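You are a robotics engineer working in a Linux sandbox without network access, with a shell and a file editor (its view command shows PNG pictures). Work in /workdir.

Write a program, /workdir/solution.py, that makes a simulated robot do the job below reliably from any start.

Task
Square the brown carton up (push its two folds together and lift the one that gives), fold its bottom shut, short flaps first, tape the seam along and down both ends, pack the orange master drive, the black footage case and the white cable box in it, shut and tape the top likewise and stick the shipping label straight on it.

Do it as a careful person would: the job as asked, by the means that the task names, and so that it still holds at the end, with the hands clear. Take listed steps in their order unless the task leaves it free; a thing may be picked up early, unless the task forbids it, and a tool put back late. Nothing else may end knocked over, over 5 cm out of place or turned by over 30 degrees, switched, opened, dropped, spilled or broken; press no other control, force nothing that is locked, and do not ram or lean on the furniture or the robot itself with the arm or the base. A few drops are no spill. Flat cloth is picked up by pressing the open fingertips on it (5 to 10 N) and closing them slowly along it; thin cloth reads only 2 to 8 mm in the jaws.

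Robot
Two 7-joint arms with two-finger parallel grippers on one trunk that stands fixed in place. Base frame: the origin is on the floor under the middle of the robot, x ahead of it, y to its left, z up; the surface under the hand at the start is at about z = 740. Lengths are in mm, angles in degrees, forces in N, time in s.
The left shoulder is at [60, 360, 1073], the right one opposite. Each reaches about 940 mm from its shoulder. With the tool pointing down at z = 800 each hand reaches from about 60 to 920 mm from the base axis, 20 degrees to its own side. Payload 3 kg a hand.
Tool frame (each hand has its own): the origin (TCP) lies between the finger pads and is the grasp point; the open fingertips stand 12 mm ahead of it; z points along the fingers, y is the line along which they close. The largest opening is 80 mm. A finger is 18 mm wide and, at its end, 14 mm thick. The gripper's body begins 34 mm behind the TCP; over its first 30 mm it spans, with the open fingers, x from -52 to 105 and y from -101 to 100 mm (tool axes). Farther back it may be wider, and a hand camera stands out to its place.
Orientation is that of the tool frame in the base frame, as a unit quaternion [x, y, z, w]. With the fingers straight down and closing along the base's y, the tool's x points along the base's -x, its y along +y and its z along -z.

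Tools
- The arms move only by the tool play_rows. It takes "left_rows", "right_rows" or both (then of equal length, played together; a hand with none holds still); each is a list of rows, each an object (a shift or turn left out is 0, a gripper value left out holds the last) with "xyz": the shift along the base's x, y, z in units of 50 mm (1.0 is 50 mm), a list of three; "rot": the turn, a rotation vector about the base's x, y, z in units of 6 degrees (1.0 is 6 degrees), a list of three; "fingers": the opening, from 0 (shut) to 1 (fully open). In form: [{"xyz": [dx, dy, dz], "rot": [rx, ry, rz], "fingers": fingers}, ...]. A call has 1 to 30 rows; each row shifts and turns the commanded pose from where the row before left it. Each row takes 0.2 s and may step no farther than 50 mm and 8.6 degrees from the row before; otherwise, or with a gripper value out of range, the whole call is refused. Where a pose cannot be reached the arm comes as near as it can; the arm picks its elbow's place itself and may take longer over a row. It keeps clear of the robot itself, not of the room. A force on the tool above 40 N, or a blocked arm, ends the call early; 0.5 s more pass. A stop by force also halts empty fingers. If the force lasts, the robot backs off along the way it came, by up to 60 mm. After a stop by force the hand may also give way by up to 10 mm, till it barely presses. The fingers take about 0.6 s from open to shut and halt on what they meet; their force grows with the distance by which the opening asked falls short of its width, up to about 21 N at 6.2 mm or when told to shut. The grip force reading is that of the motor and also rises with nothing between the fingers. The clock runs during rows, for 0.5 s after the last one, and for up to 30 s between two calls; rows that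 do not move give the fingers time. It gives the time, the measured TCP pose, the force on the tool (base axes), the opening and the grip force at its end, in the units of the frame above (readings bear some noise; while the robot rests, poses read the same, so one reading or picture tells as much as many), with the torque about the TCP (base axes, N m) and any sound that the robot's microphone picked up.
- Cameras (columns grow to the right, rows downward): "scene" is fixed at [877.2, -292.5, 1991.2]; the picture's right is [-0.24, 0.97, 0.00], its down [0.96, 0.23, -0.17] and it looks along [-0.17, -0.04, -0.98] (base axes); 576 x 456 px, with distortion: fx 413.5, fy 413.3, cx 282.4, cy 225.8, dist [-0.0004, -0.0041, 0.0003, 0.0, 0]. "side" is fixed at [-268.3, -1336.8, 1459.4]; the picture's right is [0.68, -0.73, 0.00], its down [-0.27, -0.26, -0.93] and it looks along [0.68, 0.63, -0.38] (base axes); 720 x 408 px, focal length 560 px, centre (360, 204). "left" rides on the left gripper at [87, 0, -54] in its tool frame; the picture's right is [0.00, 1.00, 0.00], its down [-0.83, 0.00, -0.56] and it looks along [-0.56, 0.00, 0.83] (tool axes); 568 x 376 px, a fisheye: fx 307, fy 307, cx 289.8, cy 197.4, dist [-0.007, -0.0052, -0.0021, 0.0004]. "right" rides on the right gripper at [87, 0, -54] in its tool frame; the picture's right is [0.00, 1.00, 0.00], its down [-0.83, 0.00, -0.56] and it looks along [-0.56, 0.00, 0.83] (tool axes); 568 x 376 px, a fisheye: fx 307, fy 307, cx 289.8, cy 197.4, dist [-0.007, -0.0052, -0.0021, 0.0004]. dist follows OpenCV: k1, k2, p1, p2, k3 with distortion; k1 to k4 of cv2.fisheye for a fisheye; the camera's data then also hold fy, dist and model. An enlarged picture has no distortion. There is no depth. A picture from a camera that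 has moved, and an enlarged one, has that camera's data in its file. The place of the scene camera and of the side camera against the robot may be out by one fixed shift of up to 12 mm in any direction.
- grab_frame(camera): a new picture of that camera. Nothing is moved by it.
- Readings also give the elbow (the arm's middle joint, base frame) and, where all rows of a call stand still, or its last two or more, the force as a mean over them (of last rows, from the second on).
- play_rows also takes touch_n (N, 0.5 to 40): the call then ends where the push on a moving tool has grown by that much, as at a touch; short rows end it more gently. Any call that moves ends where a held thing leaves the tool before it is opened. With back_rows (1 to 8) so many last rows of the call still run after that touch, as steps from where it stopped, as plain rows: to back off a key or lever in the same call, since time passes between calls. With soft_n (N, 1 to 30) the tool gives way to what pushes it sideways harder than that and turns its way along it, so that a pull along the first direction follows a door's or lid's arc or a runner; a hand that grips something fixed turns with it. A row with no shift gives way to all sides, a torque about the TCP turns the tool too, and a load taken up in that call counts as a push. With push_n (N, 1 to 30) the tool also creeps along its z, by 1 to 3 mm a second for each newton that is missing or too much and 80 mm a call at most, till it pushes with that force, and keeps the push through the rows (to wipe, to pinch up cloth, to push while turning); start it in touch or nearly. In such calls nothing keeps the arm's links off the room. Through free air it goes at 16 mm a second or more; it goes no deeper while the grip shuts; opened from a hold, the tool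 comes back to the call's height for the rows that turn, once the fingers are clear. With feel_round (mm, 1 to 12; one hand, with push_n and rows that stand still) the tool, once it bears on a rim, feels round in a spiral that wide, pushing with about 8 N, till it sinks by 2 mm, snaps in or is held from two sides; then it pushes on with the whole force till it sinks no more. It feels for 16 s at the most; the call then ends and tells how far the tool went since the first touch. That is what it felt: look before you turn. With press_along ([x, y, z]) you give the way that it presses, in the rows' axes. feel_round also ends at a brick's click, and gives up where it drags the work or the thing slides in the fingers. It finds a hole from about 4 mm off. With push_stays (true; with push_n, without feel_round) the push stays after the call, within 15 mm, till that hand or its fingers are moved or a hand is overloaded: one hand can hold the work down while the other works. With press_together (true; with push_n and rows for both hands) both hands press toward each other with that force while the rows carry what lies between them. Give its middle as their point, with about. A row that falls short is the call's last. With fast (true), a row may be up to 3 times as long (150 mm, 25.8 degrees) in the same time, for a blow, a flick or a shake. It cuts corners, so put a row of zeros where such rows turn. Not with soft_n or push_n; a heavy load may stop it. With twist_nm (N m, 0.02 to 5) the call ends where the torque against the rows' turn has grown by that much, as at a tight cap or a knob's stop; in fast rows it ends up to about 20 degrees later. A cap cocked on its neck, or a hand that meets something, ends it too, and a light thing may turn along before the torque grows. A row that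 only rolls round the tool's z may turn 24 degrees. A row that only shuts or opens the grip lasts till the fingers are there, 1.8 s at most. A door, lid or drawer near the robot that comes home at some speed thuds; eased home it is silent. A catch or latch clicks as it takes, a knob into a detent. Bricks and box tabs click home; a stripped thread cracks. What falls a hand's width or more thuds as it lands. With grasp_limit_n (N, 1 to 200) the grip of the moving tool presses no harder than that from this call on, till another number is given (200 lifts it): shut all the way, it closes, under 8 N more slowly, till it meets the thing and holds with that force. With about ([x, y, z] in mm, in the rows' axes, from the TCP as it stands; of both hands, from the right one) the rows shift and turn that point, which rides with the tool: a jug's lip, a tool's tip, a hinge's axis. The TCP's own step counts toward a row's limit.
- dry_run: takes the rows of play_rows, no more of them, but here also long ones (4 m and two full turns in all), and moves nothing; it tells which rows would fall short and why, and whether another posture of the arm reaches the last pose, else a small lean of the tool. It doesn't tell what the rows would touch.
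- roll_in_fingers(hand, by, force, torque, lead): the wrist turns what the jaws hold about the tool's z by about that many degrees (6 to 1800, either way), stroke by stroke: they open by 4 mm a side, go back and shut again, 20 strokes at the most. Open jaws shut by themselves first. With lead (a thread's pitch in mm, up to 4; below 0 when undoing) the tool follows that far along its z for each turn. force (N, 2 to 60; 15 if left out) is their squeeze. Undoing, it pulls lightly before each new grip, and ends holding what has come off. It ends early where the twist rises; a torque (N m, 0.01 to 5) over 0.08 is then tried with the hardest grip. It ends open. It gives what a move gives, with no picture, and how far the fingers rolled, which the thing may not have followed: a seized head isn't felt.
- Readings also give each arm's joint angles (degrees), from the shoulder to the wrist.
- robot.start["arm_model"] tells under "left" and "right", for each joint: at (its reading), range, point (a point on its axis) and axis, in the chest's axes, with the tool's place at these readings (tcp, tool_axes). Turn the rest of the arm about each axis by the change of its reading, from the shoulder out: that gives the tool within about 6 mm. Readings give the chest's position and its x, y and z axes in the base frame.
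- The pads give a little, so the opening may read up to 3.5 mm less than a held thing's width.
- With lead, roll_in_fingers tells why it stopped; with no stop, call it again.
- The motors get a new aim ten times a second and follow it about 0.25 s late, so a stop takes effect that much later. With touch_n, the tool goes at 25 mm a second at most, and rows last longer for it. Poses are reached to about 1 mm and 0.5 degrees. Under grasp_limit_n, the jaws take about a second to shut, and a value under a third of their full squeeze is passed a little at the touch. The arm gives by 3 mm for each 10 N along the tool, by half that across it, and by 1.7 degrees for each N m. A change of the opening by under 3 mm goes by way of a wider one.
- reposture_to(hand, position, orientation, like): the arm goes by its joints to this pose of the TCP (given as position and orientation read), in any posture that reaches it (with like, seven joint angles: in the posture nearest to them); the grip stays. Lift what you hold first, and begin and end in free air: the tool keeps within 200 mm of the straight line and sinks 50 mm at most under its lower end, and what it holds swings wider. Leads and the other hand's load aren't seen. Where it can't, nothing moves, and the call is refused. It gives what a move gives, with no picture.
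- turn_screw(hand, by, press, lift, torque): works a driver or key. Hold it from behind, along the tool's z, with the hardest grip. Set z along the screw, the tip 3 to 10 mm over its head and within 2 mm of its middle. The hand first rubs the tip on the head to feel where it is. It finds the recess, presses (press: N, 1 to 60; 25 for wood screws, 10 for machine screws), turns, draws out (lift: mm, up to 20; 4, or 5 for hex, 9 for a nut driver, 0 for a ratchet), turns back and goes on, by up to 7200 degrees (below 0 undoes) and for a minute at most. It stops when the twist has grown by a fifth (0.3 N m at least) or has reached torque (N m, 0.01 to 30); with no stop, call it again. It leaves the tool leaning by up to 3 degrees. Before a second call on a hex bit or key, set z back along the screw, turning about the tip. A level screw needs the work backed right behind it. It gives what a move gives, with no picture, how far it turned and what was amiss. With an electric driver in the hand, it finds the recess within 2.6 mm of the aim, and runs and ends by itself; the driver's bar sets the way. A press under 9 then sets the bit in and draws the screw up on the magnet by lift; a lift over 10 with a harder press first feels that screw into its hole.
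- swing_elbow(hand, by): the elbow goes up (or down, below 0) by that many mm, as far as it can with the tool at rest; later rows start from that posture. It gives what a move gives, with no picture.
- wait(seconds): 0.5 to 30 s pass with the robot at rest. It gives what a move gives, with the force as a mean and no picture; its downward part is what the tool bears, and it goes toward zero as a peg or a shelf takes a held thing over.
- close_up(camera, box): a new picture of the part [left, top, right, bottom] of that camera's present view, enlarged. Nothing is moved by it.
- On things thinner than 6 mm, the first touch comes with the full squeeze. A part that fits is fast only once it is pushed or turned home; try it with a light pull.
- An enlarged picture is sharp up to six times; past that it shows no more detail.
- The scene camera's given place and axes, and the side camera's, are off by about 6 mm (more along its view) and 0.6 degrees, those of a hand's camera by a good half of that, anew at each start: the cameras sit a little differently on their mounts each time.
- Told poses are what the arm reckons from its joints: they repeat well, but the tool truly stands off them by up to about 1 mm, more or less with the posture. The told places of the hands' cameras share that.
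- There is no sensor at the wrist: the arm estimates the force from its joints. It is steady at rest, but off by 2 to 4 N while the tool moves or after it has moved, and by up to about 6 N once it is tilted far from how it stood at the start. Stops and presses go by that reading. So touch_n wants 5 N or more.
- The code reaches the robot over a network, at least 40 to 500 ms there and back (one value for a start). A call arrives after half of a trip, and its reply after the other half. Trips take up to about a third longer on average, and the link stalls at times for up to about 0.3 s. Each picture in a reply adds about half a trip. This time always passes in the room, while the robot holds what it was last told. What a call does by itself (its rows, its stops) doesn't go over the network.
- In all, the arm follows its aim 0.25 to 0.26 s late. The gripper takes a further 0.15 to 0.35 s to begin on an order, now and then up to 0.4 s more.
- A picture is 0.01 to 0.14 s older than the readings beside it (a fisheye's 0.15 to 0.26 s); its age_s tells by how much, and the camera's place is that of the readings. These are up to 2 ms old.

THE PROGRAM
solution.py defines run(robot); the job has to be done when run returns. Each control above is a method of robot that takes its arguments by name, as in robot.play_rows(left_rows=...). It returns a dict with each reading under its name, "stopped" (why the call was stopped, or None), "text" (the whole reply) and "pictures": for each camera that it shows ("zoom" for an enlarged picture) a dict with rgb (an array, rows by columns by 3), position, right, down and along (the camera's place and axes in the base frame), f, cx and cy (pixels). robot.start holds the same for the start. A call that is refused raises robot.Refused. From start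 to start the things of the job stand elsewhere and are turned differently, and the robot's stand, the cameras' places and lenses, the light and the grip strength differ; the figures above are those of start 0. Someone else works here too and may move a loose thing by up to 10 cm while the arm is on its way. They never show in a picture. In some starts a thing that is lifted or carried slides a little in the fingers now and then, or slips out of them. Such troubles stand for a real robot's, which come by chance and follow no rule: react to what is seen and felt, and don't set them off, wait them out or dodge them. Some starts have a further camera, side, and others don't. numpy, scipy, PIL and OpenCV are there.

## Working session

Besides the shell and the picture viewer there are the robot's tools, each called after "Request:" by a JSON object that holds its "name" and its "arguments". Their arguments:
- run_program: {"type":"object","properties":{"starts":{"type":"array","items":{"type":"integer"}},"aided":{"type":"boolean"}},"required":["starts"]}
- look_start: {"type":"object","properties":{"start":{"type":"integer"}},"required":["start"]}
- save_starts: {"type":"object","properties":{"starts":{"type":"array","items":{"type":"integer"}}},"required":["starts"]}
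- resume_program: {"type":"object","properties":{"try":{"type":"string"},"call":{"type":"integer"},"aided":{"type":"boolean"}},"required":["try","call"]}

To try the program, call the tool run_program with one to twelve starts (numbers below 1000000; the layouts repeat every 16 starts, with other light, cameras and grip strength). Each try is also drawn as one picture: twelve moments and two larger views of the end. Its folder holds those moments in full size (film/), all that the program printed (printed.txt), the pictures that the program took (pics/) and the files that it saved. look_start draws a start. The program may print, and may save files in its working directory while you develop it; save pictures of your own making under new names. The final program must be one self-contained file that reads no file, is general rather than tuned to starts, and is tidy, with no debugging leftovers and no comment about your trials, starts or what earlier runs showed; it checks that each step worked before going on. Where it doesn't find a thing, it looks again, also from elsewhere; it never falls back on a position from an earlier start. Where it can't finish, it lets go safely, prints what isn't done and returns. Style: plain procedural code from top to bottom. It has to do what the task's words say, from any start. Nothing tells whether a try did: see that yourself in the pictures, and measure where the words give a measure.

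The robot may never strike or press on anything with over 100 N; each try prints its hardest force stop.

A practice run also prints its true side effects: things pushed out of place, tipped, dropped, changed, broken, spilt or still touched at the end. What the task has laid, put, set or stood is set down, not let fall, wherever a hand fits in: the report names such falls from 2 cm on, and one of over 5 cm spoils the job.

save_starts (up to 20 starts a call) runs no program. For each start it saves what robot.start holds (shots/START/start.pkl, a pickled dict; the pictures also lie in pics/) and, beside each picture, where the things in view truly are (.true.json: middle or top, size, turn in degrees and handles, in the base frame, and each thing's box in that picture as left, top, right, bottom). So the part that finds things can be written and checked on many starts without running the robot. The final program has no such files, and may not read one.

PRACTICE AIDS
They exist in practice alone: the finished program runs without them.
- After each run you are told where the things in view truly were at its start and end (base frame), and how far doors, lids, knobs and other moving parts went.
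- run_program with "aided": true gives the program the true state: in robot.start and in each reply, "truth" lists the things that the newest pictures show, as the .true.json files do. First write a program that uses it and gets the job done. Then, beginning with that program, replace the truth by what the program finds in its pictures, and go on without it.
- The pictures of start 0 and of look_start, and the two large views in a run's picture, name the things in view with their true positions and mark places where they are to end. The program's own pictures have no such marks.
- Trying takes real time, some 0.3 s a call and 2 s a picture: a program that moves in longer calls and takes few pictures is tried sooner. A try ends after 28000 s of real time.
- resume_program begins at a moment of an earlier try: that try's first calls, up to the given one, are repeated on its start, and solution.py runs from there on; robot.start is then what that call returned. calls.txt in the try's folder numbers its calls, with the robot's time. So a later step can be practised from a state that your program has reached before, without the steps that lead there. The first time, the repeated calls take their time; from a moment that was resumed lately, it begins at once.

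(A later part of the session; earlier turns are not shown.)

View /workdir/start0/pics/000_scene.png

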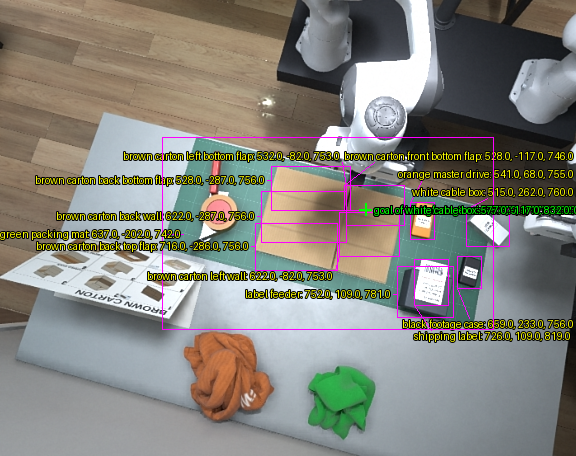

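```bash
cd /workdir && cat runs/039_start1/log.txt | tail -60; ls runs/034_start5; tail -32 runs/034_start5/log.txt; cat tools/mock.py; cat tools/pics.py
```

```text
== 3 fold the bottom shut [call 114] t=248.1 real=167
[118] carton 568.6,-269.6,-80.5,-0.6 c0.29 yaw -80.0 
[123] bent |l 577,-147,901 F-1,-1,1 o13 |r 617,-383,901 F-1,-1,0 o14 lb165 rb164 rw89 
[127] bent |l 577,-146,901 F-0,-1,0 o14 |r 616,-382,902 F-1,0,2 o14 lb165 rb165 rw89 
[134] carton 569.0,-269.3,-79.6,0.8 c0.29 yaw -79.0 
[137] pinched |r 482,-285,996 d-2,-0,0 F-0,-1,1 o3 lb92 rb92 rw88 
[138] slid |r 493,-415,997 F-0,0,0 o3 lb92 rb92 rw88 
[143] carton 464.4,-336.1,21.9,2.9 c0.20 yaw 22.0 
[145] long |l 418,-222,1003 F-2,1,2 q11,26,48,115,-33,20,12 |r 509,-449,1003 F-2,2,2 q-24,1,4,127,23,74,-142 lb92 rb92 rw88 
[146] 20 |l 435,-265,1004 d-1,2,-1 F-5,5,1 |r 493,-407,1004 F1,-5,1 bb21 fb22 lb92 rb92 rw88 
[147] 90 |l 452,-309,950 d-1,0,3 F-2,2,6 |r 476,-364,950 d1,-1,3 F-1,-3,6 bb89 fb88 lb92 rb92 rw88 
[149] 90 |l 452,-309,949 d-1,0,3 F-3,4,6 |r 476,-364,948 d1,-1,2 F-1,-1,4 bb89 fb90 lb92 rb92 rw88 
[151] 90 |l 453,-309,949 d-1,0,2 F-2,1,6 |r 475,-363,948 d0,-0,2 F-1,-2,5 bb90 fb89 lb92 rb92 rw88 
== 4 tape the bottom [call 153] t=346.8 real=247
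[157] carton 464.4,-337.0,22.2,2.9 c0.21 yaw 22.0 
[163] held |l 396,-362,948 d0,-1,8 F-2,-0,15 o75 q59,46,14,74,-46,51,82 bb90 fb90 lb92 rb92 rw88 
bared 0 [31.1 27.6]
[169] gun |r 483,-638,768 F-1,0,0 o22 bb90 fb90 lb92 rb92 
   g28,17,5 a-1,-0
[176] 24,-54,-4 d-1.2,0.8 F-2,-2 T0.11 o22.0 g29,17,4 a-0,-2 b-6 
[177] -7,-54,-4 d3.8,0.3 F4,-3 T-0.44 o23.2 g27,19,4 a4,-3 b-6 
[178] -7,-44,-4 d3.2,-0.0 F2,-3 T-0.46 o23.2 g27,20,3 a5,-3 b-6 rip
[178] pressed 7 |l 396,-362,948 d0,-1,8 F-2,0,13 o75 q59,46,14,74,-46,51,82 |r 616,-276,1054 e1.1 F1,4,-3 o23 q-27,34,18,97,60,110,51 bb90 fb90 lb92 rb92 rw88 rip1
[179] -7,-14,-4 d2.5,-0.6 F1,-4 T-0.37 o23.2 g27,20,3 a5,-3 b-6 rip
[180] 8,-6,-2 d0.2,0.2 F-0,-2 T0.06 o22.0 g29,17,3 a0,-3 b-6 
[181] 13,6,12 d-2.0,0.2 F-3,-3 T0.29 o22.0 g30,18,3 a0,-3 b-6 
[182] 12,9,30 d-1.8,0.1 F-0,-3 T0.28 o22.0 g30,17,3 a0,-3 b-6 
[183] 0,16,35 d-1.6,-0.1 F-1,-3 T0.38 o22.0 g30,17,3 a1,-4 b-6 
[184] -14,7,35 d3.0,3.5 F-0,5 T-0.47 o22.4 g29,18,4 a2,-3 b-6 rip
[185] 70,7,30 d2.6,2.6 F-0,6 T-0.41 o23.2 g28,19,3 a4,-3 b-6 rip
[186] 15,10,12 d2.4,3.9 F0,11 T-0.45 o23.9 g28,21,4 a7,-3 b-6 rip
[186] mid |l 396,-362,948 d0,-1,8 F-2,-0,14 o76 |r 476,-331,1117 d-2,1,4 e1.3 F-1,3,11 o24 bb90 fb90 lb92 rb92 rip5
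   reach [168.9 -35.    0. ]
[188] side |l 437,-268,948 d1,-0,8 F-1,1,15 o76 q27,36,34,102,-32,23,10 |r 476,-331,1117 d-2,1,4 e1.2 F-2,2,13 o24 q-37,10,15,121,56,120,28 bb90 fb90 lb92 rb92 rw88 rip5
[189] -40,8,30 d-2.0,-0.0 F-2,2 T0.09 o23.2 g28,20,3 a5,-4 b-6 rip, rip, rip
[190] 10,7,45 d-2.8,-0.4 F-2,1 T-0.09 o22.8 g29,19,3 a4,-4 b-6 rip, rip, rip
[191] -6,13,55 d-5.1,-2.8 F-2,-2 T0.38 o22.0 g30,18,3 a1,-3 b-6 
[192] -15,5,66 d-3.3,-1.8 F-1,-3 T0.27 o22.0 g30,17,3 a-0,-3 b-6 
[193] -16,-5,88 d-2.5,-0.4 F-1,-2 T0.41 o22.0 g30,17,4 a0,-3 b-6 rip
[194] -15,-10,100 d-2.6,-0.1 F-4,-2 T0.37 o22.0 g30,17,3 a0,-4 b-6 rip
[194] near |l 437,-268,948 d1,-1,8 F-0,-0,14 o76 q27,36,34,102,-32,23,10 |r 174,-455,928 d-3,-1,0 F-4,1,-2 o22 q-57,14,0,150,11,106,-97 bb90 fb90 lb92 rb92 rw88 rip13
[195] down -0.25,0.15,0.29 |r 174,-455,926 d-2,-1,-0 F-6,0,-1 o22 q-57,14,0,150,11,106,-97 bb90 fb90 lb92 rb92 rw88 rip13
   g31,17,3 a-0,-3
[197] down rip-0.22,0.12,0.06 |r 174,-455,906 d-2,-1,0 F-8,-1,-2 o22 q-57,18,0,149,11,103,-97 bb90 fb90 lb92 rb92 rw88 rip14
   g31,17,4 a0,-3
[199] down rip-0.26,0.26,0.27 |r 174,-455,885 d-2,-0,0 F-6,1,-2 o22 q-57,22,0,148,11,100,-98 bb90 fb90 lb92 rb92 rw88 rip15
   g30,17,4 a0,-3
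[201] -10,-54,80 d-1.4,-2.0 F-6,-4 T0.72 o22.0 g31,17,4 a-0,-3 b2 
[202] -9,-54,60 d0.6,-0.4 F-5,-2 T0.43 o22.4 g31,16,4 a-2,-3 b2 
   [203] extra {'heard': 'snap'}
[203] -8,-54,45 d1.3,-0.2 F-5,-3 T0.55 o22.4 g31,16,4 a-2,-3 b2 snap
[204] -9,-54,38 d-0.4,-0.1 F-7,-0 T0.65 o22.4 g31,16,4 a-2,-3 b2 
[205] -10,-54,30 d-0.0,1.2 F-9,3 T0.67 o23.6 g31,14,5 a-6,-0 b2 
[205] cut |l 439,-267,948 d3,0,8 F4,0,13 o75 |r 290,-407,1044 F-10,-0,3 o24 bb90 fb90 lb92 rb92 rw88 rip15
[206] -50,-54,30 d0.5,-0.7 F-2,-2 T0.27 o23.6 g31,13,5 a-6,-0 b2 
[208] 24,30,0 d1.5,-0.4 F-3,-2 T0.15 o22.0 g30,17,5 a0,-1 b1 
rips 15 True
   [216] extra {'right hand out of reach, approached as far as the arm can': 'row 9 (row 9: joint 2, 4 at its end (1 is at the shoulder); short by 25.0 mm and 2.0 degrees)'}
== 5 turn the carton over [call 223] t=489.3 real=503
calls.txt
carton051.pkl
carton064.pkl
carton076.pkl
carton085.pkl
carton099.pkl
carton142.pkl
carton160.pkl
carton173.pkl
carton191.pkl
carton208.pkl
carton224.pkl
carton233.pkl
carton245.pkl
carton254.pkl
carton268.pkl
carton311.pkl
film
film.png
fit004.jpg
fit020.jpg
fit022.jpg
fit023.jpg
fit024.jpg
fit025.jpg
fit026.jpg
fit028.jpg
fit051.jpg
fit064.jpg
fit076.jpg
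fit085.jpg
fit099.jpg
fit101.jpg
fit142.jpg
fit160.jpg
fit162.jpg
fit163.jpg
fit164.jpg
fit173.jpg
fit175.jpg
fit176.jpg
fit177.jpg
fit179.jpg
fit191.jpg
fit193.jpg
fit194.jpg
fit196.jpg
fit208.jpg
fit210.jpg
fit212.jpg
fit224.jpg
fit233.jpg
fit245.jpg
fit254.jpg
fit268.jpg
fit270.jpg
fit311.jpg
fit313.jpg
fit324.jpg
log.txt
pics
printed.txt
solution.py
state0.pkl
state1.pkl
state10.pkl
state11.pkl
state2.pkl
state3.pkl
state4.pkl
state5.pkl
state6.pkl
state7.pkl
state8.pkl
state9.pkl
tape132near.jpg
tape136far.jpg
tape301near.jpg
tape305far.jpg
[282] pressed |l 523,-255,864 d0,-1,6 F-4,1,7 o60 |r 751,-205,975 d1,-0,2 e2.0 F7,2,-1 o22 bb90 bt90 fb90 ft90 rb90 rt90 rw90 rip1
   [283] extra {'heard': 'snap, rip, rip, rip'}
[283] corner |l 523,-256,864 d0,-1,5 F-2,-0,6 o60 |r 732,-209,1041 d-1,-0,2 F2,-0,8 o22 bb90 bt90 fb90 ft90 rb90 rt90 rw90 rip4
[284] mid |l 523,-255,864 d0,-1,5 F-2,-0,7 o60 |r 610,-237,1044 d-1,-1,2 F1,-0,4 o22 bb90 bt90 fb90 ft90 rb90 rt90 rw90 rip7
[286] side |l 582,-164,864 d1,-0,4 F-3,3,5 o60 |r 610,-236,1044 d-1,-1,2 F1,-0,3 o22 bb90 bt90 ft90 lb90 lt90 rt90 rip7
[288] near |l 582,-164,864 d1,-1,4 F-3,2,5 o60 q2,55,45,99,-38,16,-18 |r 360,-290,992 F1,1,2 o22 q-49,3,25,151,56,104,-33 bb90 bt90 ft90 lb90 lt90 rt90 rip13
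[289] down |l 582,-164,864 d2,-1,4 F-2,2,5 o60 |r 340,-295,913 d-1,-1,2 e3.3 F-2,-0,14 o30 bb90 bt90 ft90 lb90 lt90 rt90 rip14
[290] cut |l 582,-164,864 d2,-1,4 F-0,0,4 o60 |r 396,-282,962 d-1,-0,5 e5.5 F-1,-1,21 o33 bb90 bt90 ft90 lb90 lt90 rt90 rip16
   [292] extra {'heard': 'rip, snap'}
rips 18 True
== 11 stick the label on [call 307] t=740.1 real=1419
[311] carton 596.7,-238.6,12.3,-0.3 c0.30 yaw -168.0 or:-3,-14,758/1 bl:-3,-13,781/1 wh:-2,-13,809/1 
[317] under |l 590,91,825 F-2,2,-0 o24 q16,28,11,123,-122,26,49 bb90 bt90 lb90 lt90 rb90 rt90 
[320] pinched |l 592,91,842 d3,-0,6 e1.3 F2,3,11 bb90 bt90 lb90 lt90 rb90 rt90 
   label {'centre': [640.0, 90.0, 832.0], 'yaw': -90.0, 'tilt': 0, 'foot_top_z': [819.0, 845.0]} in carton [112.5 311.8 832. ] -12.3
[323] peeled |l 462,91,947 F-2,2,-2 q23,-3,18,151,-117,38,57 bb90 bt90 ft90 lt90 rb90 rt90 rw90 
in hand [55.  -3.6 -4.7] 0.35919416029707224
   label {'centre': [501.0, 90.0, 913.0], 'yaw': -90.0, 'tilt': 43, 'foot_top_z': [877.0, 950.0]} in carton [-23.3 341.5 913. ] -12.3
[330] laid |l 531,-210,875 d3,0,3 F1,5,3 q37,49,29,84,-73,65,22 bb90 bt90 fb90 ft90 lt90 rb90 rt90 rw90 
   label {'centre': [577.0, -198.0, 865.0], 'yaw': -74.0, 'tilt': 3, 'foot_top_z': [849.0, 881.0]} in carton [-10.5  43.9 865. ] 3.7
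[333] tacked |l 529,-210,874 d0,0,2 e1.1 F-2,6,2 |r 619,-217,871 d3,-3,11 e3.9 F4,-3,26 bb90 bt90 ft90 lb90 lt90 rt90 rw90 
   label {'centre': [575.0, -200.0, 863.0], 'yaw': -76.0, 'tilt': 1, 'foot_top_z': [848.0, 878.0]} in carton [-12.9  42.3 863. ] 1.7
[336] released |l 509,-215,893 F-2,2,-1 o9 |r 617,-216,864 d1,-2,4 F3,-1,11 bb90 bt90 fb90 ft90 lb90 lt90 rt90 rw90 
   label {'centre': [566.0, -196.0, 849.0], 'yaw': -75.0, 'tilt': 0, 'foot_top_z': [848.0, 849.0]} in carton [-20.9  48.2 849. ] 2.7
[342] dab |r 616,-191,862 d-1,-1,3 F-3,-1,10 o30 bb90 bt90 fb90 ft90 lb90 lt90 rt90 
[344] dab |r 601,-193,862 d-1,0,4 F-3,-0,10 o30 bb90 bt90 fb90 ft90 lb90 lt90 rt90 
[346] dab |r 587,-197,862 d-1,-0,3 F-2,-1,10 o30 bb90 bt90 fb90 ft90 lb90 lt90 rt90 
[348] dab |r 572,-200,862 d-0,0,3 F-3,-2,10 o30 bb90 bt90 fb90 ft90 lt90 rb90 rt90 rw90 
[350] dab |r 558,-203,862 d-0,0,3 F-3,-1,10 o30 bb90 bt90 fb90 ft90 lt90 rb90 rt90 rw90 
[352] dab |r 544,-206,862 d-0,0,3 F-2,-1,11 o30 bb90 bt90 fb90 ft90 lt90 rb90 rt90 rw90 
[354] dab |r 529,-208,862 d0,1,4 F-3,-2,11 o30 bb90 bt90 fb90 ft90 lt90 rb90 rt90 rw90 
   label {'centre': [565.0, -193.0, 849.0], 'yaw': -75.0, 'tilt': 0, 'foot_top_z': [848.0, 849.0]} in carton [-21.2  51.3 849. ] 2.7
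"""runs the steps on a kinematic stand-in: finds python errors and reach problems"""
import sys,os,pickle; sys.path.insert(0,'/workdir/tools')
import kin, layouts
os.makedirs('/tmp/mock',exist_ok=True); os.chdir('/tmp/mock')
exec(open('/workdir/solution.py').read())
class Robot:
    class Refused(Exception): pass
    def __init__(s):
        s.q={h:kin.A[h]['at'].copy() for h in SIDE}; s.c={h:kin.fk(h,s.q[h]) for h in SIDE}; s.o=dict.fromkeys(SIDE,80); s.t=0; s.start=s.reply(); s.said=set()
    def reply(s):
        r={'stopped':None,'time':round(s.t)}
        for h in SIDE: r.update({h+'_position':s.c[h][0],h+'_orientation':Rotation.from_matrix(s.c[h][1]).as_quat(),h+'_wrist_force':[0,0,0],h+'_wrist_torque':[0,0,0],h+'_opening':s.o[h],h+'_joint angles':s.q[h]})
        return r
    def bad(s,h,what):
        f=sys._getframe()
        while f.f_code.co_name in('bad','play_rows','reposture_to','call','move','go','shift','touch','reposture','roller','fingers'): f=f.f_back
        k=(h,D['step'])
        if k not in s.said: s.said.add(k); print(f"   {D['step']} {f.f_code.co_name}:{f.f_lineno} {h} {what} at {fm(s.c[h][0])} q {fm(s.q[h])}")
    def play_rows(s,**k):
        for h in SIDE:
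            for row in k.get(h+'_rows',[]):
                p,R=s.c[h]; assert np.linalg.norm(row['xyz'])<=1.0001 and np.linalg.norm(row['rot'])*6<=8.6
                s.c[h]=(p+np.array(row['xyz'])*50,Rotation.from_rotvec(np.array(row['rot'])*6,degrees=True).as_matrix()@R)
                if 'fingers' in row: s.o[h]=row['fingers']*80; assert 0<=row['fingers']<=1
                s.q[h],ok=kin.ik(h,*s.c[h],s.q[h],centre=0.15,it=8)
                if not ok: s.q[h],ok=kin.ik(h,*s.c[h],s.q[h],it=30)
                if not ok: s.bad(h,'unreachable')
        s.t+=0.7+0.2*len(k.get('left_rows') or k['right_rows']); return s.reply()
    def reposture_to(s,hand,position,orientation,like):
        s.c[hand]=(np.array(position),Rotation.from_quat(orientation).as_matrix()); s.q[hand],ok=kin.ik(hand,*s.c[hand],like,it=100); s.t+=2
        if not ok: s.bad(hand,'no posture')
        return s.reply()
    def wait(s,seconds): return s.reply()
def require(c,t): pass
def nothing(*a,**k): pass
dbg_label=check_undisturbed=check_item=hand_view=find_gun=find_label=find_items=overview=nothing
def dbg(*a):
    if a[0] in('drag','spot') or VERBOSE: print('  ',*a)
def dbg_step(n,name): D['step']=n; return n in STEPSET or n==0
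def survey(): park()
dbg_tape=nothing
def close_view(*a): return dict(position=Z,axes=np.eye(3))
def fit_outline(*a,**k): return vec(53,0,0),1
def find_flat_carton(): return state['carton']
_drag=drag_flat_carton
def drag_flat_carton(route): _drag(route); state['carton']=route[-1]; print('   flat drag')
def find_carton(shape,*v): park(); return v
def look_round():
    T=layouts.load(L); sp=lambda n,a:vec(*T[n]['centre'][:2],T[n]['yaw']+a); park()
    state['mat']=m=sp('green packing mat',90); state['label']=sp('shipping label',90)
    state['gun']=vec(*at(m,(-24,-371,0))[:2],11); c=sp('brown carton',0); state['carton']=vec(*at(c,(85,0,0))[:2],c[2])
    for n in ITEMS: state['items'][n]=sp(n,90)
    print(L,'work',work_spot(),'pack',packing_spot(),round(np.linalg.norm(packing_spot()[:2]-SHOULDER['left'])))
STEPS[0]=('look',look_round)
VERBOSE='-v' in sys.argv
STEPSET=eval(sys.argv[2]) if len(sys.argv)>2 else range(99)
for L in eval(sys.argv[1]):
    r=Robot(); run(r)
print('sim time',round(r.t))
"""loads a run's pictures as views of the solution"""
import json,glob,os,pickle,sys
os.makedirs('/tmp/mock',exist_ok=True); os.chdir('/tmp/mock')
exec(open('/workdir/solution.py').read())
def load_state(run,n=None):
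    f=sorted(glob.glob(f'/workdir/runs/{run}/state*.pkl'),key=os.path.getmtime)[-1] if n is None else f'/workdir/runs/{run}/state{n}.pkl'
    state.update(pickle.load(open(f,'rb'))[0])
def pic(run,n):
    f=glob.glob(f'/workdir/runs/{run}/pics/{n:03d}_*.png')[0]; c=json.load(open(f[:-4]+'.json')); c['position']=np.array(c['position']); c['rgb']=cv2.imread(f)[...,::-1]
    return as_view(c,state['correction'] if c['position'][2]>1600 else np.zeros(6))
def names(run): return [os.path.basename(f)[:-4] for f in sorted(glob.glob(f'/workdir/runs/{run}/pics/*.png'))]
```

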